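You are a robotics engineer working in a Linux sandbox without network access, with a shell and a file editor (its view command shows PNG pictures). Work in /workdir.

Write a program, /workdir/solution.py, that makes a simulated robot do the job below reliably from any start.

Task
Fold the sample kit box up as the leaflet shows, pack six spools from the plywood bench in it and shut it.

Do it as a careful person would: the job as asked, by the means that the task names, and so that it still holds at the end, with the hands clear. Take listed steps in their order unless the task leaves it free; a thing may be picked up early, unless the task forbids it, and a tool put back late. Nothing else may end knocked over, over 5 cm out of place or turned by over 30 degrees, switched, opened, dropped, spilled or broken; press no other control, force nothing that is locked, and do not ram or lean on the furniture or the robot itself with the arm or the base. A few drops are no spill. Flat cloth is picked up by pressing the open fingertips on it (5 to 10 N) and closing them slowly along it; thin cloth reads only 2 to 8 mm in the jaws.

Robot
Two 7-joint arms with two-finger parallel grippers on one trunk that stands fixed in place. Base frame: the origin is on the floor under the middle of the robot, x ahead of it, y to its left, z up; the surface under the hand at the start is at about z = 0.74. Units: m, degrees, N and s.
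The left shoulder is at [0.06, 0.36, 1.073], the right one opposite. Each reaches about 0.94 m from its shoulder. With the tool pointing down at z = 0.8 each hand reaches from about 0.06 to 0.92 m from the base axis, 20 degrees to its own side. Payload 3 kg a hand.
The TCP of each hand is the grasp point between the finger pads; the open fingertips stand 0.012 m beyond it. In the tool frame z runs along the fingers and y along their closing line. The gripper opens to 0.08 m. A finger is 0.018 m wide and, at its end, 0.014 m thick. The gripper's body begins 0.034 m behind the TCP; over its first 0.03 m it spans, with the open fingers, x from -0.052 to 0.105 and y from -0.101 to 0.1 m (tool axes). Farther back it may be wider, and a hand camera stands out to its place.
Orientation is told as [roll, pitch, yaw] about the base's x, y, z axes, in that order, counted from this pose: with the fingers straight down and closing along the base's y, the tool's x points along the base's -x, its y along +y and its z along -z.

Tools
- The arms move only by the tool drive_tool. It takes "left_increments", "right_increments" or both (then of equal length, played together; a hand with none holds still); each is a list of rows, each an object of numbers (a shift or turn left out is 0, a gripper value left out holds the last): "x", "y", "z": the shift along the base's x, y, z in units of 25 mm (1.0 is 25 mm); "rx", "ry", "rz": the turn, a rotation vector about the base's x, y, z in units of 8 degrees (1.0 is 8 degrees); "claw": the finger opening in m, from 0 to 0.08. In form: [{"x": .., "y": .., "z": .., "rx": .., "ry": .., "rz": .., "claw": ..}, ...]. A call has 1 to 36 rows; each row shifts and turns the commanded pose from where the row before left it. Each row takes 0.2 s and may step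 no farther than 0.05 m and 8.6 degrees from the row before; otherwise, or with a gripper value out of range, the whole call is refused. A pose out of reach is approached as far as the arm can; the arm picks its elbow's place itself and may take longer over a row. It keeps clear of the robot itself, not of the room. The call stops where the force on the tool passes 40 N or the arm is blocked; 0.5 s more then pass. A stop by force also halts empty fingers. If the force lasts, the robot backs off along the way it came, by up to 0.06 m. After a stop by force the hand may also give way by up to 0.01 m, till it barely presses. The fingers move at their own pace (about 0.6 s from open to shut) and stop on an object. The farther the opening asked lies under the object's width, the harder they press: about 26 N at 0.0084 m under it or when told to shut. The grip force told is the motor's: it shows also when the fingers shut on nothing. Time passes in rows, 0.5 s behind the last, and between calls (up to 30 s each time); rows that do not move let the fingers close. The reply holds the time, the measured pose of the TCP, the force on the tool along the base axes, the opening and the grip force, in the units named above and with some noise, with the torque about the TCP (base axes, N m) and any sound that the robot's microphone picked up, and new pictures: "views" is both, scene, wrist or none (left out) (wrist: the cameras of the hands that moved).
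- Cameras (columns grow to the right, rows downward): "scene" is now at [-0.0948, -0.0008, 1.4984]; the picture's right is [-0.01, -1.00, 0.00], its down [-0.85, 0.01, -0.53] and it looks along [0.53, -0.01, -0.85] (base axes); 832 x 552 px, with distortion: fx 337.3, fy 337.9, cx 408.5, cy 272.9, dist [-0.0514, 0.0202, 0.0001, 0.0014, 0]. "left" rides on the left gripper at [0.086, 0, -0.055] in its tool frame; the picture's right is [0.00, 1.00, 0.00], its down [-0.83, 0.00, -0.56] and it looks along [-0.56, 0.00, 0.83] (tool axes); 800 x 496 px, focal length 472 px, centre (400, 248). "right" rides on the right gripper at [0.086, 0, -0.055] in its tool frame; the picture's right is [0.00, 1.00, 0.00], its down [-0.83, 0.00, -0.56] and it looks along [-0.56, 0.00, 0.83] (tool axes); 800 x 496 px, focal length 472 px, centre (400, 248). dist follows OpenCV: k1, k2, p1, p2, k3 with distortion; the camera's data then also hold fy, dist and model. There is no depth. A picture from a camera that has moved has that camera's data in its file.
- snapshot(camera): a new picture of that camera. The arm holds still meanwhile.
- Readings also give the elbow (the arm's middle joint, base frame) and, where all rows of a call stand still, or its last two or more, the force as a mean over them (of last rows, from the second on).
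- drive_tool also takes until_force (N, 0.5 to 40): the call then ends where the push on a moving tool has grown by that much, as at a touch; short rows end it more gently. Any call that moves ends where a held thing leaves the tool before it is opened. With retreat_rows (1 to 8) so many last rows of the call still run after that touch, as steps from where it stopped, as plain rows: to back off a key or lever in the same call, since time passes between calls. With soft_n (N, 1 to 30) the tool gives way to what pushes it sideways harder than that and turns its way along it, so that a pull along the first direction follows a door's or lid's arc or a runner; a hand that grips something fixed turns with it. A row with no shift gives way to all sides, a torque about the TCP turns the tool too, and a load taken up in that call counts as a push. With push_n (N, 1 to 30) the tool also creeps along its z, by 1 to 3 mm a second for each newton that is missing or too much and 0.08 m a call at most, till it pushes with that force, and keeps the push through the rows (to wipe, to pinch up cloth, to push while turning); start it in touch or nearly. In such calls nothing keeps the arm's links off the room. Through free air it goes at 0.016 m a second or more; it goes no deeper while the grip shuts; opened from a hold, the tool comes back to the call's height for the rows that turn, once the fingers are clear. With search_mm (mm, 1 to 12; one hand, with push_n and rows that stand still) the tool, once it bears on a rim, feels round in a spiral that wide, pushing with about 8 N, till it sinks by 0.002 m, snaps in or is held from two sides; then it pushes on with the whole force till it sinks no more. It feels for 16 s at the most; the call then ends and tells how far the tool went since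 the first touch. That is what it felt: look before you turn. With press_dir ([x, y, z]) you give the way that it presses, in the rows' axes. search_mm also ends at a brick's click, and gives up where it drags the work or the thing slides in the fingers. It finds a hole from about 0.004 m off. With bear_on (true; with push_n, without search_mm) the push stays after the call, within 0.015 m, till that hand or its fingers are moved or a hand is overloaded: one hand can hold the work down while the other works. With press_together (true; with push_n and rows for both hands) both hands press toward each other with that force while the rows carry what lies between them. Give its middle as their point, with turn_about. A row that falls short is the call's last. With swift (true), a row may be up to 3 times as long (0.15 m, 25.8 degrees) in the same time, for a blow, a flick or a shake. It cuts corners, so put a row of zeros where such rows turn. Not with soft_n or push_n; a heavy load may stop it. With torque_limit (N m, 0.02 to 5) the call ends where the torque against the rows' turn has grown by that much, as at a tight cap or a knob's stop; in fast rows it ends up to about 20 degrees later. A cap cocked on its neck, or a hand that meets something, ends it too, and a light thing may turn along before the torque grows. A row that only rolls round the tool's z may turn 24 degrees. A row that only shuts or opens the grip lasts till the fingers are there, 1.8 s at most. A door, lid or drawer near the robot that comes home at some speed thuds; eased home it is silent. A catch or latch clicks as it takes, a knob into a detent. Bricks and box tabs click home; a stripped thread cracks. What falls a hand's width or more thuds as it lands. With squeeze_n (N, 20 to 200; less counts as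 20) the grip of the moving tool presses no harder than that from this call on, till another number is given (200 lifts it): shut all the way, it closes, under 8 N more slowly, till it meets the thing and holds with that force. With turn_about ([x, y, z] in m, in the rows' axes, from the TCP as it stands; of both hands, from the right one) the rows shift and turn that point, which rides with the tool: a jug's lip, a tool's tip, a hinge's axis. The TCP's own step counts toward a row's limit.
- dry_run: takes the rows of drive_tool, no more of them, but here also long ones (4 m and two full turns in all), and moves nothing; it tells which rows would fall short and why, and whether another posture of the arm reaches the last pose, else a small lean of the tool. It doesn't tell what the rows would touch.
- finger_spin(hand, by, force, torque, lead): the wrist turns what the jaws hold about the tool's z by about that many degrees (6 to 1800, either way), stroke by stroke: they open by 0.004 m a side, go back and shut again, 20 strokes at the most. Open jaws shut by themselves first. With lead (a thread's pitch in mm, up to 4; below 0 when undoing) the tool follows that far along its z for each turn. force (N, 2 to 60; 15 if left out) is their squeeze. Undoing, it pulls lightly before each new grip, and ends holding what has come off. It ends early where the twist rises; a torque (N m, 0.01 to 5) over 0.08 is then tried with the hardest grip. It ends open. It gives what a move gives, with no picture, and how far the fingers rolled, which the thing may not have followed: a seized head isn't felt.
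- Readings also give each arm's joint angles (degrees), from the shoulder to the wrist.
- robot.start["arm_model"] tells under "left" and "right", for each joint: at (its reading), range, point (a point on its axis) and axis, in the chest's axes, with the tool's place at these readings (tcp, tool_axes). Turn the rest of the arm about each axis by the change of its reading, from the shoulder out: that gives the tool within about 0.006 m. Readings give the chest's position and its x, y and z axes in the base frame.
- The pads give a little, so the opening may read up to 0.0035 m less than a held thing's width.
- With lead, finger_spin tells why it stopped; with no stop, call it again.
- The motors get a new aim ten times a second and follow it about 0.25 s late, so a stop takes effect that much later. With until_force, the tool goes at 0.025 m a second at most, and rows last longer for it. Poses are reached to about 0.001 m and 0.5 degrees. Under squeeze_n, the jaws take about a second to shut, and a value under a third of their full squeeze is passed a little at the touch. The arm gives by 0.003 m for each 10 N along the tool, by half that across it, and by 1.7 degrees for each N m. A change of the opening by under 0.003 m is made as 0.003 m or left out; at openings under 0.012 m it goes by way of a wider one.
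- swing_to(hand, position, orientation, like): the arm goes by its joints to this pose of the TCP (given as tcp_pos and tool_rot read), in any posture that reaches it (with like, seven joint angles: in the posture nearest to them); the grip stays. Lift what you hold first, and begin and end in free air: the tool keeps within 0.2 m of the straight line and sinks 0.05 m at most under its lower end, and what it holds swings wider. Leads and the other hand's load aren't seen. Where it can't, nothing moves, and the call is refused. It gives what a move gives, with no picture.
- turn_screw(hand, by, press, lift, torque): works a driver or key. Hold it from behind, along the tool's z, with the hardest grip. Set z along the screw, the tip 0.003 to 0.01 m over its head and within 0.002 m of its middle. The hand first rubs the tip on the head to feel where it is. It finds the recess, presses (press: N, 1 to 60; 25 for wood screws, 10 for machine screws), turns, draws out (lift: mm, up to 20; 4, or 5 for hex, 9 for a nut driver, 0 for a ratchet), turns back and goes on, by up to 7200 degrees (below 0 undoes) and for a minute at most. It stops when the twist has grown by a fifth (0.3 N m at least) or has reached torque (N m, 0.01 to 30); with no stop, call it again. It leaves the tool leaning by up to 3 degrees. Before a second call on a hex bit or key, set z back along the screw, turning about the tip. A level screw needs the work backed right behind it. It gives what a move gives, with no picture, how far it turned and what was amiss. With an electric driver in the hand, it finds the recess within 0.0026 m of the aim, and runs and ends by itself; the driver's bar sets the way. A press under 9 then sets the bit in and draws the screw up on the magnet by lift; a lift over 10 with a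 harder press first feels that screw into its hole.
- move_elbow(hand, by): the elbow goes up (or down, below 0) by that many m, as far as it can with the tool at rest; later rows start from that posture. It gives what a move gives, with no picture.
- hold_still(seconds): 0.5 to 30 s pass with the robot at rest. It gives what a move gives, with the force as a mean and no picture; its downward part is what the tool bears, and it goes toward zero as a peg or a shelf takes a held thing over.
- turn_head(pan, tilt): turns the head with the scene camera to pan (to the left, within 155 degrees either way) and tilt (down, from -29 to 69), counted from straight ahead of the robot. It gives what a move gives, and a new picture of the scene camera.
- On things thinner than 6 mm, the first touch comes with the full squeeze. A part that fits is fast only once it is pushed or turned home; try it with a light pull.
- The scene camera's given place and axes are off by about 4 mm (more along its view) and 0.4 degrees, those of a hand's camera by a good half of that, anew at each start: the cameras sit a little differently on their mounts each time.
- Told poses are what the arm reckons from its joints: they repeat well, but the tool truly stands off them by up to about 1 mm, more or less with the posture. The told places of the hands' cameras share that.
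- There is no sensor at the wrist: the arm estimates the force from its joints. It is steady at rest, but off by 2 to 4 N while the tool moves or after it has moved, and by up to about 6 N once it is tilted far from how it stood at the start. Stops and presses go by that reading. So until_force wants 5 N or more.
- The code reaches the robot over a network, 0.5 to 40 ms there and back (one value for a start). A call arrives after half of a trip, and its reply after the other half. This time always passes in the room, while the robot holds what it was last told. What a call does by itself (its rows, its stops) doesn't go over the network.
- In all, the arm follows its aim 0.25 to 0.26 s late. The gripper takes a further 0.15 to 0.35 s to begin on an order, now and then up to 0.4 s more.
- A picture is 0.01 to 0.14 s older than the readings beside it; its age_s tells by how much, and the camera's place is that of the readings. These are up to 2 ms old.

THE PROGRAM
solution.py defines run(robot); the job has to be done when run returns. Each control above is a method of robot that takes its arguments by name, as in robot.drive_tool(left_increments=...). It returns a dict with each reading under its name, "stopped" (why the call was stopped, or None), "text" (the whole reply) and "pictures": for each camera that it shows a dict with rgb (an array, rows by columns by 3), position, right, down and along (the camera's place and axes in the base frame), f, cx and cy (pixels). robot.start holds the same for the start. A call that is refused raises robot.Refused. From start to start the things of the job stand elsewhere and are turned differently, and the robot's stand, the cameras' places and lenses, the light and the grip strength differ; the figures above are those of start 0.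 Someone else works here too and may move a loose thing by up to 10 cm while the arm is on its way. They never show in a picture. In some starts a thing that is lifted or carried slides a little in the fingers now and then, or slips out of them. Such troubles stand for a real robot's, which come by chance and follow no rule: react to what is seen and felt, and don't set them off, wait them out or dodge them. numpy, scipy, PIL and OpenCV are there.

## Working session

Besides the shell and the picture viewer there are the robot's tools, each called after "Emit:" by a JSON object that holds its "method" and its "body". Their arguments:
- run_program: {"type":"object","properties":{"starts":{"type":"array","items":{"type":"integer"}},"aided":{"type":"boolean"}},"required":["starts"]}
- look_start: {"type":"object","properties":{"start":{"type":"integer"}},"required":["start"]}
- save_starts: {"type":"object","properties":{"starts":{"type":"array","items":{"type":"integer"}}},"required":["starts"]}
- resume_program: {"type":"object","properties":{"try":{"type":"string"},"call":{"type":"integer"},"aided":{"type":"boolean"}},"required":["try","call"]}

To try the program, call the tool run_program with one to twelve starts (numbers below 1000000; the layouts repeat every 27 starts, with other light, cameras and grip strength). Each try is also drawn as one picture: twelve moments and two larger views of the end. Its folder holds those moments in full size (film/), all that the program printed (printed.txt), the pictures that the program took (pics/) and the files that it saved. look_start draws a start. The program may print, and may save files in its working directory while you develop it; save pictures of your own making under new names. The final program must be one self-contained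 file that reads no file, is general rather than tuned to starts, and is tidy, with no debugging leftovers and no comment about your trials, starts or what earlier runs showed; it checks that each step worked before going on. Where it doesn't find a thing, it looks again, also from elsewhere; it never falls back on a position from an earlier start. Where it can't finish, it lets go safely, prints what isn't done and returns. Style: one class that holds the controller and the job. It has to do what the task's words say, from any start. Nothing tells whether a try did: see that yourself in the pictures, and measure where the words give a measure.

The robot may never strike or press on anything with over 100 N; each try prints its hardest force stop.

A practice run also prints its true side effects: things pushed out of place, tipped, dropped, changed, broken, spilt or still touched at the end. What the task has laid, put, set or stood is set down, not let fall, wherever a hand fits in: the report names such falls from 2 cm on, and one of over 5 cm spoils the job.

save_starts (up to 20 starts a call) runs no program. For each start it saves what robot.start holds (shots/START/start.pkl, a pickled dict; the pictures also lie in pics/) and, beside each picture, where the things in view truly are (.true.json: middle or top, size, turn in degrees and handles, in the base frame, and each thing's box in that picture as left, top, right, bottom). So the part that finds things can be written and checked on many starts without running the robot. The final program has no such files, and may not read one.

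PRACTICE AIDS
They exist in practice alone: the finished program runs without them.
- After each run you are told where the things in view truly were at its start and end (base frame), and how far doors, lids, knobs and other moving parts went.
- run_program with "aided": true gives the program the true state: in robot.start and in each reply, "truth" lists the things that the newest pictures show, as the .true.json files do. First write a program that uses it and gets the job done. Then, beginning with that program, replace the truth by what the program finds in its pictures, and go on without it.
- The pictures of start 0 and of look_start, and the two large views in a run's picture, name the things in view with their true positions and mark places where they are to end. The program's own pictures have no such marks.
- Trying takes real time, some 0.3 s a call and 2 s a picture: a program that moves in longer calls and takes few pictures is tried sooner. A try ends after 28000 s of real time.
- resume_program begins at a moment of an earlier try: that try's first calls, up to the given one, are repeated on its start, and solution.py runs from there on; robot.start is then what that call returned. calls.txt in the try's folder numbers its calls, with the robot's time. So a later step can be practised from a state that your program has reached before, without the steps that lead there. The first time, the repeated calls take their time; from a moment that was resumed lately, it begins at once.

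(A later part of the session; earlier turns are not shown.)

```bash
cd /workdir && cat src/5_job.py
```

```text
    # ------------------------------------------------------------ finding the things

    def set_parks(self):
        self.parks = {hand: np.array([max(self.box[0], 470), self.box[1] + 250 * SIGN[hand],
                                      self.box[2] + 250]) for hand in HANDS}

    def note_surroundings(self, view):
        """The leaflet stands right behind the blank, and a rack at the bench's left end."""
        self.leaflet = edge_points(self.box)[:, 0].max() + 5
        self.rack = np.array([bench_edge(view, self.box[:3] - 60 * X, -X, 450)[0] + 68,
                              bench_edge(view, self.box[:3] + (50, 350, 0), Y, 150)[1] + 18])

    def find_blank(self):
        """Finds the flat blank, and from several views of it how the cameras sit on the robot."""
        for attempt in range(3):
            views = self.photograph()
            guesses = [np.r_[x, y, 740, heading, np.zeros(len(NAMES) - 1)]
                       for x in (400, 550) for y in (-100, 100) for heading in (-15, 15)]
            if self.fit_box(views, [max((search(views[:1], guess, ()) for guess in guesses),
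                                        key=lambda x: x[0])[1]], calibrate=True):
                break
            self.parks = {hand: self.aims[hand][0] + (0, 60 * SIGN[hand], 20) for hand in HANDS}
            self.park()
        else:
            raise Failed("the flat box was not found")
        self.note_surroundings(views[0])
        self.set_parks()
        self.park()
        near = self.parks["left"][0] - self.box[0]
        views = []
        for u, v, z, heading in ((near, 170, 200, 0), (near, 190, 190, 60), (near, 170, 180, 120)):
            self.go({hand: [Pose(turn(Z, -self.box[3]) @ (u, s * v, z),
                                 upright(-s * heading - self.box[3]))]
                     for hand, s in SIGN.items()}, step=45)
            views += self.photograph(HANDS)
        self.park()
        self.views = self.photograph()
        self.perform(self.feel_height, [(hand,) for hand in HANDS])
        self.mounts = {name: np.zeros(6) for name in CAMERAS}
        self.require(self.fit_box(views + self.views, [self.box], calibrate=True),
                     "the box was not seen well")

    def feel_height(self, hand):
        """Touches the flat blank, which tells the bench's height better than the pictures do."""
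        card = Pose((0, SIGN[hand] * 50, 2 * HALF), across(hand, 0), 0)
        self.go({hand: [shifted(card, z=60), shifted(card, z=8, step=20)]}, step=45)
        self.go({hand: [shifted(card, z=-8)]}, step=0.8, until_force=7)
        if self.script is None:
            self.box[2] += self.here(hand).tip[2] - 2 * HALF
        self.go({hand: self.lifted(hand, 70)})

    def find_spools(self):
        """Lists the spools that the newest views show on the bench and in the box."""
        found = []
        for view in self.views:
            for score, top in spools_in(view, self.box[:3] + (20, 0, SPOOL_HEIGHT), (300, 480), 2):
                if self.is_packed(top):
                    sight = view["position"] - top
                    top = top + sight * 2 * HALF / sight[2]
                found.append((score + 0.2 * (view["name"] != "scene"), top))
        self.spools = []
        for _, top in sorted(found, key=lambda x: -x[0]):
            if all(norm(top - other) > 38 for other in self.spools):
                self.spools.append(top)

    def is_packed(self, top):
        u, v, _ = self.in_box(top)
        return -70 < u < 72 and abs(v) < 94

    # ------------------------------------------------------------ the tray

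    def take_edge(self, hand, edge, inward, axes, holder, push):
        """Sets the shut fingers on the bench and slides them against a flat panel's cut edge.

        The other hand goes down its path meanwhile. Gives where the edge is and the height at
        which the fingertips just touch the bench.
        """
        outside = Pose(np.array([*edge, 0.0]) - (FINGER + 2.5) * inward, axes, 0)
        self.go({hand: [shifted(outside, z=62), shifted(outside, z=9, step=20),
                        shifted(outside, z=3.5, step=1.5), shifted(outside, z=-2, step=0.6)],
                 OTHER[hand]: holder}, jolts=True)
        if self.script is not None:
            return np.array([*edge, 0.0])
        level = self.here(hand).tip[2] + 0.1
        self.require(abs(level) < 3, "the fingers did not reach the bench")
        outside = shifted(outside, z=level)
        self.go({hand: [outside]})
        idle, advance = self.force(hand) @ inward, 4.0
        while advance < 13:
            self.go({hand: [shifted(outside, *(advance * inward))]}, step=0.6, jolts=True)
            felt = idle - self.force(hand) @ inward
            if felt > push:
                reached = (self.here(hand).tip - outside.tip) @ inward
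                return outside.tip + (reached + FINGER) * inward - 0.7 * Z
            advance += min((push + 2.5 - felt) / 3.3, 2)
        raise Stopped("the card's edge was not felt")

    def fold_side(self, hand, u, attempt):
        """Pries a side up by its edge, gets a finger behind it and bends it well over."""
        s, name, holder = SIGN[hand], f"{hand} side", OTHER[hand]
        hinge, level = 94.0, 0.0
        hold = pressing(Pose((u, -s * 50, 3), across(holder, 12), 50), 8)

        def at(angle, radius, off=HALF, lower=0, lean=0):
            axes = upright(0, -s * lean)
            corner = (u, s * (hinge + radius * cos(angle) + off * sin(angle)),
                      level + HALF + radius * sin(angle) - off * cos(angle) - lower)
            return Pose(corner + s * FINGER * axes[:, 1], axes, 0)

        def over(angle):
            return at(angle, 33, lean=np.interp(angle, (80, 120), (0, 18)))

        self.go({hand: [Pose((u, s * 158, 75), upright(0), 0)], holder: hold[:1]}, step=45)
        self.look_before_touching()
        if self.angle(name) < 10:
            _, edge, level = self.take_edge(hand, (u, s * 137.4), -s * Y, upright(0), hold,
                                            5.5 + 1.5 * attempt)
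            hinge = abs(edge) - 43.4
            self.go({hand: [at(angle, 39.9 - 0.4 * attempt, 0.65) for angle in range(3, 40, 3)]},
                    step=4, hold=4, jolts=True)
            self.go({hand: [at(24, 45), at(12, 46), at(3, 46)]}, step=10)
            self.look({name: 15})
            self.require(self.angle(name) > 8, f"the {name} slipped off the finger")
            start, hinge = 12, 94.0
        else:
            start = min(self.angle(name), 80) - 3
            low = at(start - 6, 47, lower=4 * (start > 20))
            self.go({hand: [shifted(low, z=60), shifted(low, z=20), shifted(low, z=10), low],
                     holder: hold})
        path = [at(angle, 42.4, lower=np.interp(angle, (12, 50, 80), (7, 5, 9)))
                for angle in np.arange(start, 81, 6)]
        end = 155 + 4 * attempt * (start > 60)
        self.go({hand: path + [over(angle) for angle in (90, 100, 110, 120, 128, 133, 138, 143, 148,
                                                         152, end)]}, step=7)
        self.wait(10)
        self.go({hand: [over(135), over(120), over(100), Pose((u, s * 135, 40), upright(0)),
                        Pose((u, s * 150, 80), upright(0))]}, step=20)
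        self.go({holder: self.lifted(holder, 80)})

    def fold_ears(self, hand, ends, hold_at, lean, attempt):
        """Grips the ears of one side in turn and swings them in about their creases."""
        s, holder = SIGN[hand], OTHER[hand]
        if hold_at == "lid":
            hold = pressing(Pose((170, -s * 80, 3), across(holder, 12), 50), 6)
        else:
            hold = pressing(Pose((-115, -s * 78, 3), upright(90 * s, -12, Y), 0), 7)

        def at(e, angle, claw, out=0, z=26):
            radius = 40 if e > 0 else 45
            return Pose((e * (68.3 + radius * cos(angle)), s * (94 - radius * sin(angle)), z)
                        + out * np.array([e * sin(angle), s * cos(angle), 0]),
                        pitched(-s * angle, 0) if e > 0 else pitched(s * (angle - 180), -lean), claw)

        for i, end in enumerate(ends):
            e = 1 if end == "back" else -1
            start = max(self.angle(f"{hand} {end} ear"), 0)
            wide = 16 if start < 10 else 0
            if i == 0:
                self.go({hand: [at(e, start, 44, wide, 75)], holder: hold[:1]}, step=45)
                self.look_before_touching()
                self.go({holder: hold})
            self.go({hand: [at(e, start, 44, wide, 70)]
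                     + [at(e, start, claw, wide * share) for claw, share in
                        ((44, 1), (30, 0.6), (14, 0.25), (0, 0.12), (0, 0.06), (0, 0))]}, hold=1)
            self.require(0.8 < self.opening(hand) < 6, f"the {hand} {end} ear is not in the grip")
            last = 150 + 5 * attempt * (start > 60)
            self.go({hand: [at(e, angle, 0) for angle in np.linspace(start, last, 20)]})
            self.wait(4)
            self.go({hand: [at(e, angle, 0) for angle in np.linspace(last, 100, 8)[1:]]
                     + [at(e, 100, 16)] * 3 + [at(e, 100, 16, 0, 70)]})
        self.go({holder: self.lifted(holder, 80)})

    def roll_front(self, hand, heading, attempt):
        """Stands the front wall up, rolls it in over the ears and sets its tabs in their slots."""
        s, holder = SIGN[hand], OTHER[hand]
        hold = pressing(Pose((50, -s * 8, 5), turn(Y, 28) @ upright(s * heading), 30), 8)

        def astride(inner, along, spare):
            u, z = front_point(90, 90, inner, along)
            claw = u + 73.5 + spare
            return Pose((u - claw / 2, s * 50, z), across(hand, 12), claw)

        if self.angle("wall top") + self.angle("inner wall") < 50:
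            self.raise_front(hand, hold, attempt)
            self.go({hand: [astride(0, 28, 3), astride(10, 30, 3)]}, step=3)
        else:
            self.raise_rolled_front(hand, hold)
        self.go({hand: [astride(inner, along, 3) for inner, along in
                        ((20, 32), (30, 34), (40, 35), (50, 36), (60, 37), (66, 37))]}, step=3)
        self.seat_front(hand, shifted(astride(66, 37, 0), u=-1, claw=0))
        self.go({holder: self.lifted(holder, 90)})

    def seat_front(self, hand, pinch):
        """Pinches the inner wall upright, drags its tabs into their slots and presses them home."""
        self.clicks = 0
        self.go({hand: [pinch]}, hold=3)
        for _ in range(6):
            if self.script is None and self.opening(hand) > 10.5:
                # Rocking the hand lifts the inner wall, whose tabs drag on the floor.
                pinch = shifted(pinch, u=self.here(hand).tip[0] - pinch.tip[0] - 2)
                self.go({hand: [pinch._replace(axes=turn(Y, pitch) @ pinch.axes)
                                for pitch in (4, 0, -4, -4, -4, 0)]}, hold=1)
        if self.opening(hand) < 13:
            pinch = shifted(pinch, u=self.here(hand).tip[0] - pinch.tip[0] - 0.7)
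            self.go({hand: [pinch] * 2 + [shifted(pinch, z=-11)]}, step=1, hold=2, squeeze_n=20)
            if self.script is None and self.clicks < 2:
                self.go({hand: [shifted(pinch, z=-12, axes=across(hand, lean))
                                for lean in (15, 18, 15, 12, 9, 6, 9, 12) * 2]})
        free = self.here(hand)._replace(claw=26)
        self.go({hand: [free._replace(claw=None)] + [free] * 3 + [shifted(free, z=62)]},
                squeeze_n=200)
        self.require(self.clicks >= 2, "the inner wall's tabs did not click home")
        top = Pose((-65, SIGN[hand] * 45, 48), across(hand, 12), 0)
        self.go({hand: [shifted(top, z=26)] * 3 + [shifted(top, z=5), shifted(top, z=-6, step=2)]},
                hold=2)
        deeper = np.clip((29 - self.force(hand)[2]) / 3, 0, 6)
        self.go({hand: [shifted(top, z=-6 - deeper)]}, step=1, hold=4)
        self.go({hand: self.lifted(hand, 90)})

    def raise_front(self, hand, hold, attempt):
        """Pries the flat front up by its edge, then pushes it upright and its upper part over."""
        v, holder = SIGN[hand] * 50, OTHER[hand]

        def at(point, claw=0, lean=12):
            return Pose((point[0] - FINGER - claw / 2, v, point[1]), across(hand, lean), claw)

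        def under(wall, top, out):
            return front_point(wall, top, top, 41.5 + out) - (0, 11)

        low = at(under(19, 0, 9))
        self.go({hand: [Pose((-182, v, 80), across(hand, 0), 0)], holder: hold[:1]}, step=45)
        self.look_before_touching()
        if self.angle("front wall") < 12:
            edge, _, level = self.take_edge(hand, (-164.5, v), X, across(hand, 0), hold,
                                            5.5 + 1.5 * attempt)
            path = [front_point(wall, min(0.7 * wall, 12), min(0.6 * wall, 11),
                                np.interp(wall, (0, 25), (38.3, 40)) - 0.4 * attempt, 0.65)
                    + (edge + 163.2, level) for wall in [*np.arange(1, 15, 1.5), *range(16, 57, 3)]]
            self.go({hand: [at(point, lean=0) for point in path]}, step=7, hold=3, jolts=True)
            self.go({hand: [at(path[-1] + (-8, 0)), at(path[-1] + (-24, -2)), shifted(low, z=30),
                            low]}, step=20)
            self.look({"front wall": 21})
            self.require(self.angle("front wall") > 11, "the front slipped off the finger")
        else:
            self.go({hand: [shifted(low, z=60), shifted(low, z=20), shifted(low, z=10), low],
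                     holder: hold})
        self.go({hand: [at(under(wall, top, -1), np.clip(2 * (wall - 40), 0, 40)) for wall, top in
                        ((19, 2), (22, 4), (26, 7), (32, 9), (38, 10), (44, 10), (50, 10), (56, 10),
                         (62, 10), (68, 11))]
                 + [at(front_point(wall, top, 10, 32), 40) for wall, top in
                    ((74, 12), (80, 13), (86, 14), (90, 17))]
                 + [at(front_point(90, top, 14, along), 40) for top, along in
                    ((24, 32), (32, 33), (40, 34), (50, 35), (60, 36), (68, 37), (76, 38))]}, step=7)

    def raise_rolled_front(self, hand, hold):
        """Pushes a front that has sprung back upright, and gets the other finger on top of it."""
        def at(wall, claw, pitch):
            u, z = np.array([-74, -9]) + 43.2 * unit(180 - wall) + unit(pitch) * claw / 2
            return Pose((u, SIGN[hand] * 50, z), turn(Y, -pitch) @ across(hand, 12), claw)

        wall = min(self.angle("front wall"), 80) - 14
        start = shifted(at(wall, 80, 10), u=-4)
        self.go({hand: [shifted(start, z=70)], OTHER[hand]: hold[:1]}, step=45)
        self.look_before_touching()
        self.go({hand: [shifted(start, z=60), shifted(start, z=20), shifted(start, z=10), start],
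                 OTHER[hand]: hold})
        self.go({hand: [at(angle, 80, 10) for angle in np.linspace(wall, 90, 8)]
                 + [at(90, claw, 20) for claw in (80, 80, 72, 64, 56, 48, 42, 42)]
                 + [at(90, 42, pitch) for pitch in (15, 10, 5)]}, step=5)

    # ------------------------------------------------------------ the lid

    @staticmethod
    def on_floor(hand):
        return pressing(Pose((-30, SIGN[hand] * 12, 4), upright(0, -9, Y), 70), 8)

    def raise_back(self, hand):
        """Tips the tray to get a hand under the lid, which then bends the back wall up."""
        s, holder = SIGN[hand], OTHER[hand]
        pivot = np.array([-72.85, 0, 0])

        def tipped(angle, claw, z=0):
            tilt = turn(Y, -angle)
            return Pose(pivot + tilt @ ((-68.3, -s * 10, 20 + z) - pivot),
                        tilt @ across(holder, 10), claw)

        waiting = behind_lid(hand, 46, 165)
        self.go({holder: [tipped(0, 30, 60)], hand: [shifted(waiting, z=50)]}, step=45)
        self.look_before_touching()
        self.go({holder: [tipped(0, 30, 45), tipped(0, 30), tipped(0, 16), tipped(0, 0)],
                 hand: [waiting]}, hold=3)
        self.require(6 < self.opening(holder) < 13, "the front wall is not in the grip")
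        self.go({holder: [tipped(angle, 0, 0.5) for angle in np.linspace(0, 23, 7)]})
        self.go({hand: [behind_lid(hand, 46)]})
        shares = np.linspace(0, 1, 9)[1:]
        self.go({holder: [tipped(23 * (1 - share), 0, -3 * share ** 4) for share in shares],
                 hand: [behind_lid(hand, 46 + 4 * share) for share in shares]}, step=10)
        self.go({hand: [behind_lid(hand, wall) for wall in np.linspace(50, 94, 9)]}, step=12)
        self.wait(3)
        self.go({hand: [behind_lid(hand, wall) for wall in np.linspace(90, 36, 6)]
                 + [behind_lid(hand, 36, 165)]}, step=20)
        self.go({holder: [tipped(0, 0)] + [tipped(0, 30)] * 3 + [tipped(0, 30, 70)],
                 hand: [behind_lid(hand, 36, 165)] * 4 + [shifted(behind_lid(hand, 36, 165), z=50)]})

    def let_lid_back(self, hand, rest, out):
        """Opens the fork on the upright lid by degrees, eases the lid back and draws the fork out."""
        pose = self.here(hand)
        self.go({hand: [pose._replace(claw=claw) for claw in range(16, 81, 8)]
                 + [astride_lid(hand, wall, out) for wall in np.linspace(70, rest - 4, 4)]}, step=12)
        outside = astride_lid(hand, rest - 4, 165)
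        self.go({hand: [outside, shifted(outside, z=50)]})
        self.go({OTHER[hand]: self.lifted(OTHER[hand], 90)})

    def fold_wing(self, hand, slant, attempt):
        """Stands the lid up, sweeps its wing round with one finger and pinches it to the lid.

        The fork slants forward by up to slant, so that the wing's edge rides on the fingertip.
        """
        s, holder = SIGN[hand], OTHER[hand]
        hold = self.on_floor(holder)
        wing, rest = max(self.angle(f"{hand} wing"), 0), min(self.angle("back wall"), 60)

        def at(corner, heading, claw):
            ahead, out = corner - unit(heading) * claw / 2
            return Pose((71.5 - ahead, s * (89.6 + out), 96.5), fork(hand, 85, -heading), claw)

        def sweeping(angle):
            along = unit(90 - angle)
            corner = (np.interp(angle, (70, 120), (15 + 0.15 * slant, 23)) * along
                      + HALF * unit(180 - angle) + FINGER * (along - unit(slant)) * (angle < 90 - slant))
            give = (np.interp(angle, (0, 12, 60, 90, 145), (7, 11, 10, 6, 0)),
                    -np.interp(angle, (30, 70, 110, 145), (0, 6, 6, 1)))
            return at(corner + give, np.interp(angle, (90 - slant, 125), (slant, 0)),
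                      np.interp(angle, (110, 120, 130, 145), (30, 28, 22, 15.5)))

        if wing < 60:
            way = [behind_lid(hand, rest - 11, 160, 30)]
            way += [behind_lid(hand, wall, 89.6 + 20 * cos(wing), 30)
                    for wall in np.linspace(rest - 11, 90, 9)]
        else:
            way = [astride_lid(hand, rest - 4, 160)]
            way += [astride_lid(hand, wall, 78) for wall in np.linspace(rest - 4, 75, 6)]
            way += [at((0, -8) + claw * unit(slant), slant, claw) for claw in (80, 70, 60, 50, 40)]
        self.go({hand: [shifted(way[0], z=50)], holder: [shifted(hold[0], z=20)]}, step=45)
        self.look_before_touching()
        self.go({hand: way[:1], holder: hold})
        self.go({hand: way[1:]}, step=12)
        self.go({hand: [sweeping(angle) for angle in np.linspace(min(wing, 70), 145, 15)]}, step=4)
        self.go({hand: [sweeping(145)._replace(claw=7 - attempt)]}, hold=3)
        self.wait(4)
        self.let_lid_back(hand, rest, 72)

    def fold_flap(self, hand, clamp):
        """One hand clamps the upright lid by its flat wing; the other bends the flap forward."""
        s, hold = SIGN[clamp], self.on_floor(hand)
        crease = np.array([79, 177.0])

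        def on_flap(angle, radius):
            return crease + radius * unit(90 + angle) + HALF * unit(angle)

        def at(point, claw):
            return Pose((point[0], s * 64, point[1]), across(hand, 12), claw)

        def behind(angle, radius, claw):
            return at(on_flap(angle, radius) + (FINGER + claw / 2, 0), claw)

        def astride(angle):
            claw = crease[0] + HALF + 16 - on_flap(angle, 24)[0]
            return at(on_flap(angle, 24) + (claw / 2, -1), claw)

        rest = min(self.angle("back wall"), 60)
        outside = astride_lid(clamp, rest - 5, 160)
        self.go({clamp: [shifted(outside, z=30)], hand: [shifted(hold[0], z=20)]}, step=45)
        self.look_before_touching()
        self.go({clamp: [outside], hand: hold})
        self.go({clamp: [astride_lid(clamp, wall, 92) for wall in np.linspace(rest - 5, 70, 5)]
                 + [astride_lid(clamp, 78, 88, 50), astride_lid(clamp, 85, 85, 20),
                    Pose((79, s * 85, 151), fork(clamp), 0)]}, step=12, hold=4)
        self.require(0.8 < self.opening(clamp) < 6, "the lid is not in the grip")
        round_lid = [Pose((-60, -s * 40, 150), upright(0), 0),
                     Pose((-50, -s * 40, 260), upright(45 * s), 0)]
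        self.go({hand: self.lifted(hand, 70) + round_lid + [shifted(behind(0, 28, 0), u=10, z=45)]},
                step=45)
        self.go({hand: [shifted(behind(0, 28, 0), u=10)]})
        self.go({hand: [behind(*values) for values in ((12, 28, 0), (25, 28, 0), (38, 29, 10),
                                                       (50, 30, 20), (62, 31, 30), (74, 33, 40),
                                                       (85, 34, 40))]}, step=4)
        bent = astride(100)
        self.go({hand: [astride(90), bent]}, step=3)
        self.wait(4)
        self.go({hand: [shifted(bent, u=-10, z=14, claw=55)]
                 + [shifted(bent, u=-20, z=z, claw=80) for z in (26, 30, 75)]})
        self.go({hand: round_lid[::-1] + hold}, step=45)
        self.let_lid_back(clamp, rest, 88)
```

```bash
cd /workdir && cat src/6_end.py; cat src/dev.py; cat kk.sh; cat kin2.py
```

```text
    def shut_lid(self, hand):
        """Pushes the lid over with one finger while the other bends the flap in behind the front."""
        s, holder = SIGN[hand], OTHER[hand]

        def at(rear, claw, pitch):
            u, z = rear - unit(pitch) * claw / 2
            return Pose((u, -s * 20, z), turn(Y, -pitch) @ across(hand, 0), claw)

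        def pushing(slope):
            if slope <= 90:
                rear = lid_point(slope, 0, 133, -HALF) - (0, np.interp(slope, (50, 70), (3, 14)))
            else:
                rear = lid_point(90, slope - 90, np.interp(slope, (90, 150), (119, 115)), -HALF)
            return at(rear, 70, np.interp(slope, (120, 157), (0, 4)))

        def tucking(slope, flap, along, u=0, z=0):
            front = (lid_point(90, slope - 90, 133) + along * unit(slope + flap)
                     + HALF * unit(slope + flap - 90))
            below = (lid_point(90, slope - 90, 0, -HALF) - front) @ unit(slope - 90)
            pitch = np.degrees(np.arcsin(below / 48)) + slope - 180
            return at(front + 48 * unit(pitch) + (u, z), 48, pitch)

        def on_lid(z, claw=80, pitch=0):
            return at(np.array([-17, z]), claw, pitch)

        def backing(u, out=66, z=37):
            return Pose((u, -s * out, z), fork(holder, 62, -12), 0)

        corner = Pose((-76, -s * 86, 54), fork(holder, 58), 0)
        slope = np.clip(self.angle("back wall") + self.angle("lid"), 45, 80)
        start = shifted(pushing(slope), u=25)
        self.go({hand: [Pose((130, s * 110, 265), start.axes, 70), shifted(start, z=90)],
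                 holder: [shifted(corner, z=50)]}, step=45)
        self.look_before_touching()
        self.go({hand: [start], holder: [shifted(corner, z=6), shifted(corner, step=2),
                                         shifted(corner, z=-7, step=2)]})
        self.go({hand: [pushing(angle) for angle in (*np.linspace(slope, 90, 7), *range(97, 154, 7),
                                                     157)]}, step=12)
        self.go({holder: [shifted(corner, z=1, step=3), shifted(corner, v=-s * 54, z=21),
                          backing(0, 160, 70), backing(105, 140, 55), backing(105)]})
        self.look({"back wall": 90, "lid": 66})
        self.require(self.angle("lid") > 45, "the lid slipped off the finger")
        self.go({holder: [backing(87)]}, step=4)
        self.go({hand: [tucking(157, 55, 27)] * 2 + [tucking(157, 65, 27), tucking(157, 75, 27, 1)]},
                step=3)
        self.go({hand: [tucking(157, 85, 26, 2), tucking(158, 95, 25, 3, -1),
                        tucking(159, 108, 24, 4, -2)],
                 holder: [backing(86), backing(85), backing(84)]}, step=3)
        tucked = tucking(168, 105, 19, 4, -2)
        self.go({hand: [tucking(162, 108, 23, 4, -2), tucking(165, 107, 21, 4, -2), tucked]}, step=3)
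        self.go({hand: [shifted(tucked, u=-8)], holder: [backing(87)]}, step=3)
        self.go({hand: [on_lid(59, 56, 9), on_lid(56, 64, 6), on_lid(53, 72, 3), on_lid(51)]}, step=5)
        self.go({hand: [on_lid(42)]}, step=3)
        self.wait(8)
        self.go({holder: [backing(102), backing(105, 150, 70)]})
        self.go({hand: [on_lid(60)._replace(step=5), on_lid(110)]})

    # ------------------------------------------------------------ the spools

    def obstacles(self, without):
        """Points on the box and on the spools but one, in the box frame."""
        rim = SPOOL_RADIUS * np.c_[unit(np.arange(0, 360, 12)).T, np.zeros(30)]
        points = [edge_points(self.box, shrink) for shrink in (1, 0.8, 0.6, 0.4, 0.2)]
        points += [top + rim for top in self.spools if top is not without]
        return self.in_box(np.concatenate(points))

    def ways_to_move(self, top, goal):
        """Hands, and how to hold them to take a spool and to set it down, that leave them room."""
        points, start = self.obstacles(top), self.in_box(top)

        def roomy(spool, headings, lean, claw, enough):
            rooms = {heading: hand_room(Pose(spool - GRIP_DEPTH * Z, pitched(heading, lean), claw),
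                                        points) for heading in headings}
            return [heading for heading in rooms
                    if rooms[heading] >= min(enough, max(rooms.values()) - 1)]

        for hand in sorted(HANDS, key=lambda hand: -SIGN[hand] * start[1]):
            easy = -45 * SIGN[hand]
            for lean in (0, 14):
                takes = roomy(start, range(-180, 180, 15), lean, 58, 4)
                puts = roomy(goal, (-135, -45, 45, 135), lean, 49, 0.5)
                for put in sorted(puts, key=lambda heading: abs(heading - easy))[:3]:
                    take = min(takes, key=lambda heading: abs(heading - put) + 0.5 * abs(heading - easy))
                    yield hand, top, goal, take, put, lean

    def move_spool(self, hand, top, goal, take, put, lean):
        """Takes a spool by its upper flange and sets it down with its top at goal (box frame)."""
        grip = Pose(self.in_box(top) - GRIP_DEPTH * Z, pitched(take, lean), 58)
        place = Pose(goal - GRIP_DEPTH * Z, pitched(put, lean))
        s = SIGN[hand]
        aside = Pose(self.in_box(self.parks[OTHER[hand]] - 70 * s * Y - TIP * Z), upright(45 * s))
        under_lid = [Pose((-23, goal[1], 125), place.axes)] if abs(goal[1]) < 94 else []
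        if self.is_packed(top):
            self.go({hand: under_lid, OTHER[hand]: [aside]}, step=45)
        self.go({hand: [shifted(grip, z=90)], OTHER[hand]: [aside]}, step=45)
        offset = self.spool_offset(hand, top)
        self.require(norm(offset) < 10, "the spool is not where it was")
        grip = shifted(grip, *offset)
        self.go({hand: [shifted(grip, z=27)]})
        self.go({hand: [grip]}, step=5, until_force=8)
        self.require(self.here(hand).tip[2] < grip.tip[2] + 3, "a finger met something")
        self.go({hand: [grip._replace(claw=0)]})
        self.require(38 < self.opening(hand) < 47, "the spool is not in the grip")
        self.carrying = True
        landed = self.carry(hand, grip._replace(claw=None), place)
        self.carrying = False
        rest = self.here(hand)._replace(claw=49)
        self.go({hand: [shifted(rest, z=0.5)] * 3 + [shifted(rest, z=30, step=10), shifted(rest, z=95)]
                 + (under_lid if landed else [])})
        self.require(landed, "the spool could not be brought to its place")

    def spool_offset(self, hand, top):
        """How far from top the hand's camera sees a spool, in the box frame; 15 mm if it doesn't."""
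        if self.script is not None:
            return np.zeros(3)
        seen = [place - top for _, place in spools_in(self.photograph([hand])[0], top, (60, 60), 1)]
        return min(seen + [15 * X], key=norm) @ turn(Z, self.box[3])

    def carry(self, hand, grip, place):
        """Brings the held spool to its place, round the lid, or else back; tells which it did."""
        height = CARRY_HEIGHT + SPOOL_HEIGHT - GRIP_DEPTH
        u, v, _ = grip.tip
        way = [Pose((u, v, height), grip.axes)]
        over = [Pose((*place.tip[:2], height), place.axes)]
        if abs(place.tip[1]) < 94 < abs(v):
            side = np.sign(v)
            if u > 40:
                way += [Pose((u, side * max(abs(v), 205), height), grip.axes),
                        Pose((40, side * 205, height), grip.axes)]
            way.append(Pose((-23, side * 135, height), place.axes))
            over.insert(0, Pose((-23, place.tip[1], height), place.axes))
        try:
            self.go({hand: way}, step=25)
            tcp, axes = self.measured(hand)
            slid = norm(self.spool_offset(hand, tcp + TIP * axes[:, 2] + GRIP_DEPTH * Z))
            over = [shifted(pose, z=slid * (slid > 2.5)) for pose in way[-1:] + over]
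            self.go({hand: over}, step=25)
            if self.lower_spool(hand, place):
                return True
            self.go({hand: over[::-1]}, step=25)
        except Stopped as trouble:
            print(f"While carrying a spool: {trouble}")
        self.require(self.opening(hand) > 38, "the spool has slipped out of the grip")
        gone = norm(self.here(hand).tip[:2] - (u, v)) + 3
        self.go({hand: [pose for pose in way[::-1] if norm(np.subtract(pose.tip[:2], (u, v))) < gone]},
                step=25)
        self.lower_spool(hand, grip)
        return False

    def lower_spool(self, hand, place):
        """Lowers the spool until it bears on something; tells whether that is as low as meant."""
        self.require(self.opening(hand) > 38, "the spool has slipped out of the grip")
        self.go({hand: [shifted(place, z=-2)]}, step=5, until_force=6)
        return self.here(hand).tip[2] < place.tip[2] + 17

    def free_edge(self, hand):
        """The u at which the fingers have most room beside this side, and the spools in their way."""
        def in_way(u):
            return [top for top in self.spools
                    if norm(np.maximum(abs(self.in_box(top)[:2] - (u, 158 * SIGN[hand]))
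                                       - (11, 21), 0)) < SPOOL_RADIUS + 4]

        return min(((u, in_way(u)) for u in (0, 12, -12, 24, -24, 36, -36)), key=lambda x: len(x[1]))

    def move_aside(self, top):
        """Stands a spool on a free spot of the bench a little farther from the box."""
        u, v, z = self.in_box(top)
        others = [self.in_box(other) for other in self.spools if other is not top]
        spots = [np.array([u + ahead, np.sign(v) * out, z])
                 for out in range(220, 301, 20) for ahead in range(-80, 81, 20)
                 if -60 < (turn(Z, self.box[3]) @ (u + ahead, np.sign(v) * out, 0))[0] < 180]
        self.require(spots, "there is no free spot for a spool")
        goal = max(spots, key=lambda spot: min([75] + [norm(spot - other) for other in others])
                   - 0.1 * norm(spot - (u, v, z)))
        self.perform(self.move_spool, self.ways_to_move(top, goal))

    def is_settled(self, top):
        return norm(np.subtract(PLACES, self.in_box(top)[:2])).min() < 6

    def pack_one(self):
        """Brings the spool that is nearest to a free place there; a stray one in the box first."""
        def is_free(place, top):
            return all(norm(self.in_box(other)[:2] - place) > 43
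                       for other in self.spools if other is not top)

        pairs = [(top, np.array([*place, SPOOL_HEIGHT + 2 * HALF])) for top in self.spools
                 for place in PLACES if not self.is_settled(top) and is_free(place, top)]
        self.require(pairs, "no spool and free place for it were found")
        top, goal = min(pairs, key=lambda pair: (
            not self.is_packed(pair[0]), norm(self.in_box(pair[0]) - pair[1]) - abs(pair[1][1])))
        self.perform(self.move_spool, self.ways_to_move(top, goal))

    # ------------------------------------------------------------ the order of the job

    def see_to(self, name, done, work, hoped, tries=4):
        """Works at a step until the pictures show it done. hoped guesses the angles it leaves."""
        self.shunned = {hand: [] for hand in HANDS}
        for attempt in range(tries):
            if done():
                return
            try:
                work(attempt)
            except (Stopped, self.robot.Refused) as trouble:
                print(f"{name}: {trouble}")
                self.back_off()
            self.look_around(hoped)
        if not done():
            raise Failed(name)

    def face_box(self, outward, hoped):
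        """Turns both hands' cameras toward the box from the parks, or from beside them."""
        self.go({hand: [Pose(self.in_box(self.parks[hand] + outward * SIGN[hand] * Y - TIP * Z),
                             across(hand, 8), 80)] for hand in HANDS}, step=45)
        self.look(hoped)

    def look_around(self, hoped):
        """Looks at the box and the spools, from other places too if they are not all seen."""
        for outward in (0, 70, -50):
            try:
                self.perform(self.face_box, [(outward, hoped)])
                self.find_spools()
                if len(self.spools) >= 6 or self.angle("lid") > 30:
                    break
            except (Stopped, self.robot.Refused) as trouble:
                print(f"While looking: {trouble}")
        self.set_parks()

    def work_at_side(self, hand, attempt):
        u, in_way = self.free_edge(hand)
        if in_way:
            self.move_aside(in_way[0])
        else:
            self.perform(self.fold_side, [(hand, u, attempt)])

    def steps(self):
        """The job in the leaflet's order: name, test of the result, work, angles hoped for."""
        def past(angle, *creases):
            return lambda: all(self.angle(crease) >= angle for crease in creases)

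        def hands_by_heading():
            return sorted(HANDS, key=lambda hand: SIGN[hand] * self.box[3])

        for hand in HANDS:
            side, ears = f"{hand} side", [f"{hand} back ear", f"{hand} front ear"]
            yield (f"clearing the {side}", lambda: not self.free_edge(hand)[1],
                   lambda n: self.move_aside(self.free_edge(hand)[1][0]), {})
            yield (f"folding the {side}", past(82, side), lambda n: self.work_at_side(hand, n),
                   {side: 87, **dict.fromkeys(ears, -13)})
        for hand in HANDS:
            ears = [f"{hand} back ear", f"{hand} front ear"]
            yield (f"folding the {hand} ears", past(78, *ears),
                   lambda n: self.perform(self.fold_ears, [
                       (hand, [ear.split()[1] for ear in ears if self.angle(ear) < 78], place, lean, n)
                       for place in ("lid", "front") for lean in (0, 10, 15)]), dict.fromkeys(ears, 86))
        yield ("rolling the front in", lambda: self.clicks >= 2 and self.angle("front wall") > 80,
               lambda n: self.perform(self.roll_front, [
                   (hand, heading, n) for hand in hands_by_heading() for heading in (0, 20, -20)]),
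               dict.fromkeys(FRONT, 90))
        lid = {"back wall": 44, "lid": 5}
        yield ("raising the back wall", past(30, "back wall"),
               lambda n: self.perform(self.raise_back, [(hand,) for hand in hands_by_heading()[::-1]]),
               lid)
        first, second = hands_by_heading()

        def wing_step(hand):
            return (f"folding the lid's {hand} wing", past(80, f"{hand} wing"),
                    lambda n: self.perform(self.fold_wing, [(hand, slant, n) for slant in (40, 30, 20)]),
                    {**lid, f"{hand} wing": 88})

        yield wing_step(first)
        yield ("folding the flap", past(48, "flap"),
               lambda n: self.perform(self.fold_flap, [(first, second)]), {**lid, "flap": 60})
        yield wing_step(second)
        for count in range(1, 7):
            yield (f"packing spool {count}", lambda: sum(map(self.is_settled, self.spools)) >= count,
                   lambda n: self.pack_one(), lid, 8)
        yield ("shutting the lid",
               lambda: self.angle("back wall") + self.angle("lid") > 174 and self.angle("flap") > 70,
               lambda n: self.perform(self.shut_lid, [(hand,) for hand in hands_by_heading()]),
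               {"back wall": 88, "lid": 94, "flap": 85})

    def run(self):
        try:
            self.find_blank()
            self.find_spools()
            for step in self.steps():
                self.see_to(*step)
            print("The box is folded, packed and shut.")
        except (Failed, Stopped, self.robot.Refused) as trouble:
            self.back_off()
            print(f"Not done: {trouble}, and all that follows it.")


def run(robot):
    BoxPacker(robot).run()


# ================================================================ DEV ONLY
import pickle as _pk, os as _os, time as _time
np.set_printoptions(suppress=True, linewidth=220, precision=1)
cv2.setNumThreads(1)
import builtins as _b
_F=None
def print(*a):
    global _F
    if _F is None: _F=open('log.txt','w')
    _b.print(*a,file=_F,flush=True); t=' '.join(map(str,a))
    if not t.startswith((' ','==')) and not t[0].isdigit(): _b.print(t.split('(the readings')[0][:150])
def _ab(n): return {'lid':'LID','flap':'FLAP','wall top':'TOP','inner wall':'IN','front wall':'FW','back wall':'BW','floor':'hd'}.get(n,''.join(w[0] for w in n.split()))
class _Log:
    def __init__(s, r, n0=0):
        s._r=r; s.start=dict(r.start); s.Refused=r.Refused; s.n=n0; s.job=None; s.truth={}; s.spools=[]; s.t=r.start.get('t',0); s.L=[]
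    def __getattr__(s, name):
        def f(**k):
            s.n+=1
            try: d=getattr(s._r,name)(**k)
            except s.Refused as e:
                print('   REFUSED',name,str(e)[:200]); raise
            s.t=d.get('t',s.t); j=s.job
            s.L.append((s.n,name,k,{a:b for a,b in d.items() if a!='pictures'}))
            if name=='snapshot':
                T=d.get('truth') or []
                if isinstance(T,dict): T=T.get('things',[])
                if k['camera']=='scene': s.truth={}; s.spools=[x for x in T if x['name']=='spool']
                s.truth.update({x['name']:x for x in T})
                return d
            out='%3d t%.0f %s'%(s.n,s.t,{'drive_tool':'','hold_still':'wait'}.get(name,name)); old=j.reading; j.reading=d
            for h in HANDS:
                F=j.force(h)
                if h+'_increments' in k or k.get('hand')==h:
                    p,R=j.measured(h); out+=' %s%s F%s o%.1f'%(h[0].upper(),j.in_box(p+TIP*R[:,2]),np.round(F).astype(int),j.opening(h))
                elif norm(F)>7: out+=' (%s F%s)'%(h[0],np.round(F).astype(int))
            if name=='swing_to': out+=' miss%.0f'%abs(j.joints(k['hand'])-k['like']).max()
            extra=[l for l in d['text'].split('\n') if l and not l.startswith(('t:','left_','right_','chest','head','left joints','right joints','stops so far','stopped in'))]
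            j.reading=old
            if name=='swing_to' and not d['stopped'] and abs(np.array(d[k['hand']+'_joint angles'])-k['like']).max()<6 and not extra: return d
            print(out,*extra,'STOP '+str(d['stopped']) if d['stopped'] else '')
            return d
        return f
class Dev(BoxPacker):
    KEEP=('aims','mounts','box','spools','parks','leaflet','clicks','rack')
    until=None
    def __init__(s, robot, run=None, call=0, hoped=None):
        r=_Log(robot,call); r.job=s
        if run:
            k=max(k for k in [int(f[6:-4]) for f in _os.listdir('/workdir/runs/'+run) if f.startswith('state_')] if k<=call)
            st=_pk.load(open('/workdir/runs/%s/state_%d.pkl'%(run,k),'rb')); r.start={**st['start'],**r.start}
        BoxPacker.__init__(s,r); s.resumed=bool(run)
        if run: s.__dict__.update({a:v for a,v in st.items() if a!='start' and (a!='aims' or k==call)})
        s.hoped=hoped
    def save(s):
        _pk.dump({**{k:getattr(s,k) for k in s.KEEP},'start':{k:v for k,v in s.robot.start.items() if k!='pictures'}},open('state_%d.pkl'%s.robot.n,'wb'))
        _pk.dump(s.robot.L,open('log.pkl','wb'))
    def find_blank(s):
        if not s.resumed: BoxPacker.find_blank(s)
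        elif s.hoped: s.look_around(s.hoped)
        else: s.views=s.photograph()
    def see_to(s,name,done,*a,**k):
        if not done():
            if s.until and s.until in name: s.save(); raise Failed('dev stop before '+name)
            print('== %s (call %d, t%.0f)'%(name,s.robot.n,s.robot.t)); s.save()
        BoxPacker.see_to(s,name,done,*a,**k)
    def plan(s,paths):
        m,p=BoxPacker.plan(s,paths); s.merits.append(int(m)); return m,p
    def perform(s,step,variants):
        s.merits=[]; real=step
        def logged(*a):
            if s.script is None and (real.__name__!='face_box' or s.merits[0]<12): print('  %s%s merits%s'%(real.__name__,[x if not isinstance(x,np.ndarray) else x.round().tolist() for x in a],s.merits))
            return real(*a)
        BoxPacker.perform(s,logged,variants)
    def fit_box(s,views,guesses,creases=(),calibrate=False):
        global refine
        keep=refine; got=[]
        def spy(*a): got.append(keep(*a)); return got[-1]
        refine=spy
        try: ok=BoxPacker.fit_box(s,views,guesses,creases,calibrate)
        finally: refine=keep
        n_=len(got); got=[max(got,key=lambda f:(2*f[3]-f[2]).sum())]
        T=s.robot.truth; b=T.get('sample kit box'); e,m=got[0][2:]
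        out='  fit@%d %s %d/%d %s'%(s.robot.n,('ok' if ok else 'BAD')+'*'*(n_-1),m.sum(),e.sum(),got[0][0][:4])
        if b: out+=' err%s t%s'%(got[0][0][[0,1,3]]-(b['centre'][0]*1000,b['centre'][1]*1000,b['yaw']+90),b['tilt'])
        for i,n in enumerate(NAMES[1:],1):
            x=T.get('sample kit box '+n.replace('wing','lid wing').replace('flap','lid flap')); v=got[0][0][3+i] if n in creases else s.box[3+i]
            if n in creases or (x and abs(x['now']-v)>4): out+=' %s%s=%.0f(%s)'%('' if n in creases else '!',_ab(n),v,'%.0f'%x['now'] if x else '?')+('[%d/%d]'%(m[i],e[i]) if n in creases else '')
        print(out); return ok
    def find_spools(s):
        BoxPacker.find_spools(s); T=s.robot.spools
        if T:
            P=np.array([x['centre'][:2] for x in T])*1000; err=[norm(P-x[:2]).min() for x in s.spools]
            if len(s.spools)!=6 or max(err)>3 or any(x['tilt']>3 for x in T): print('  spools %d err%s true %d tilts %s'%(len(s.spools),np.array(err),len(T),[x['tilt'] for x in T]))
        elif len(s.spools)!=6: print('  spools %d'%len(s.spools))
    def run(s):
        try: BoxPacker.run(s)
        finally: s.save(); print('end call %d t%.0f cpu%.0f'%(s.robot.n,s.robot.t,_time.process_time()))
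export OMP_NUM_THREADS=1; (python3 kin2.py 0 1 2 3 4 5 6 > tmp/ka.txt 2>&1 & python3 kin2.py 7 8 9 10 11 12 13 > tmp/kb.txt 2>&1; wait); cat tmp/ka.txt tmp/kb.txt | grep -v "^    [1][0-9] "| sed -E 's/^(.{70}).*( [0-9.]+s \|.*)$/\1...\2/; s/(\[.{24}).*\]/\1/' | cut -c1-200
"kinematic check of all steps on the known layouts"
import sys,pickle,json,time
from job import *
np.set_printoptions(suppress=True,linewidth=220,precision=0)
class Kin:
    class Refused(Exception): pass
    def __init__(s,i):
        s.start=pickle.load(open('shots/%d/start.pkl'%i,'rb')); s.arms={h:make_arm(s.start,h) for h in HANDS}; s.q={h:np.array([s.start[h+'_joint angles']]) for h in HANDS}; s.t=0
        s.cmd={h:[x[0] for x in forward(s.arms[h],s.q[h])[:2]] for h in HANDS}
    def read(s):
        r={'stopped':None,'text':''}
        for h in HANDS:
            p,R=s.cmd[h]; r[h+'_tcp_pos']=p/1000; r[h+'_tool_rot']=Rotation.from_matrix(R@DOWN).as_euler('xyz',degrees=True); r[h+'_joint angles']=s.q[h][0]; r[h+'_opening']=0.04; r[h+'_wrist_force']=np.zeros(3)
        return r
    def put(s,h,p,R,q): s.cmd[h]=[p,R]; s.q[h]=q
class K(BoxPacker):
    def perform(s,step,variants,show=True):
        t0=time.time(); best=None; out=[]
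        for a in variants:
            paths=s.rehearse(step,a); m,post=s.plan(paths); out.append('%s:%.0f'%(str(a[0])[0]+''.join(str(x)[:4]+',' for x in a[1:] if isinstance(x,(str,int))),m))
            if best is None or m>best[0]+2: best=m,post,paths,a
            if m>12 and not ALL: break
        m,post,paths,a=best; L={}; txt=''
        for h,path in paths.items():
            q=post[h][None]; M=[]; L[h]=[]; Q=[]; d=abs(q-s.joints(h)).max()
            for p,R in path:
                q=follow(s.arms[h],q,p,R); mm,l=s.margins(h,q); M.append(np.r_[mm[:,0],30-10*norm(forward(s.arms[h],q)[0][0]-p)]); L[h].append(l[0]); Q.append(q[0])
            M=np.array(M); k=M.min(0).argmin(); Q=np.array(Q); j=np.minimum(Q-s.arms[h]['limits'][:,0],s.arms[h]['limits'][:,1]-Q).min(0).argmin()
            txt+=' | %s %s %.0f @%d%% d%.0f'%(h[0],['q%d'%(j+1),'own','bench','leaf','side','rack','reach'][k],M.min(),100*M[:,k].argmin()/len(M),d)
            if VERB: txt+=str(Q[M[:,k].argmin()])
            s.robot.put(h,*path[-1],q)
        if len(L)==2:
            g=gaps(np.array(L['left']),np.array(L['right']),slice(5,None),slice(5,None)); g[...,-2:,-2:]=1e9; i=np.unravel_index(g.argmin(),g.shape); txt+=' | arms %.0f @%d%% %d/%d'%(g.min()-25,100*i[0]/len(g),i[1]+5,i[2]+5)
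        s.reading=s.robot.read(); s.aims={h:s.measured(h) for h in HANDS}
        RES.setdefault(step.__name__,[]).append((m,I,'%s %.1fs'%(' '.join(out),time.time()-t0)+txt))
        if step.__name__=='move_spool':
            s.spools=[x if x is not a[1] else s.box[:3]+turn(Z,s.box[3])@a[2] for x in s.spools]
        if step.__name__=='fold_wing': s.box[SLOT[a[0]+' wing']]=90
    def see_to(s,name,done,work,hoped,tries=4):
        did=not done()
        for _ in range(3 if 'clear' in name else 1):
            if done(): break
            work(0)
        for k,v in hoped.items():
            if 'wing' not in k: s.box[SLOT[k]]=v
        if did: s.perform(s.face_box,[(0,{})])
RES={}; ALL='all' in sys.argv; VERB='v' in sys.argv
for I in [int(x) for x in sys.argv[1:] if x.isdigit()] or range(14):
    r=Kin(I); j=K(r); T=json.load(open('shots/%d/pics/000_scene.true.json'%I))['things']; b=[x for x in T if x['name']=='sample kit box'][0]
    j.box[:4]=b['centre'][0]*1000,b['centre'][1]*1000,740,b['yaw']+90; j.spools=[np.array([*x['centre'][:2],0.764])*1000 for x in T if x['name']=='spool']
    v=make_view('scene',r.start['pictures']['scene']); mount(v,np.zeros(6)); j.note_surroundings(v); j.set_parks()
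    for h in HANDS:
        R=upright(-120*SIGN[h]); q=r.q[h]; p0=r.cmd[h][0]
        for k in np.linspace(0,1,16): q=follow(r.arms[h],q,p0+k*(j.parks[h]-p0),upright(-120*SIGN[h]*k))
        r.put(h,j.parks[h],R,q)
    j.reading=r.read(); j.aims={h:j.measured(h) for h in HANDS}
    for st in j.steps(): j.see_to(*st)
for k,v in RES.items():
    print('==',k,len(v),np.array(sorted(x[0] for x in v))[:14])
    for x in sorted(v)[:(99 if 'full' in sys.argv else 5)]:
        if x[0]<14 or 'full' in sys.argv: print('   %3.0f #%d %s'%x)
```

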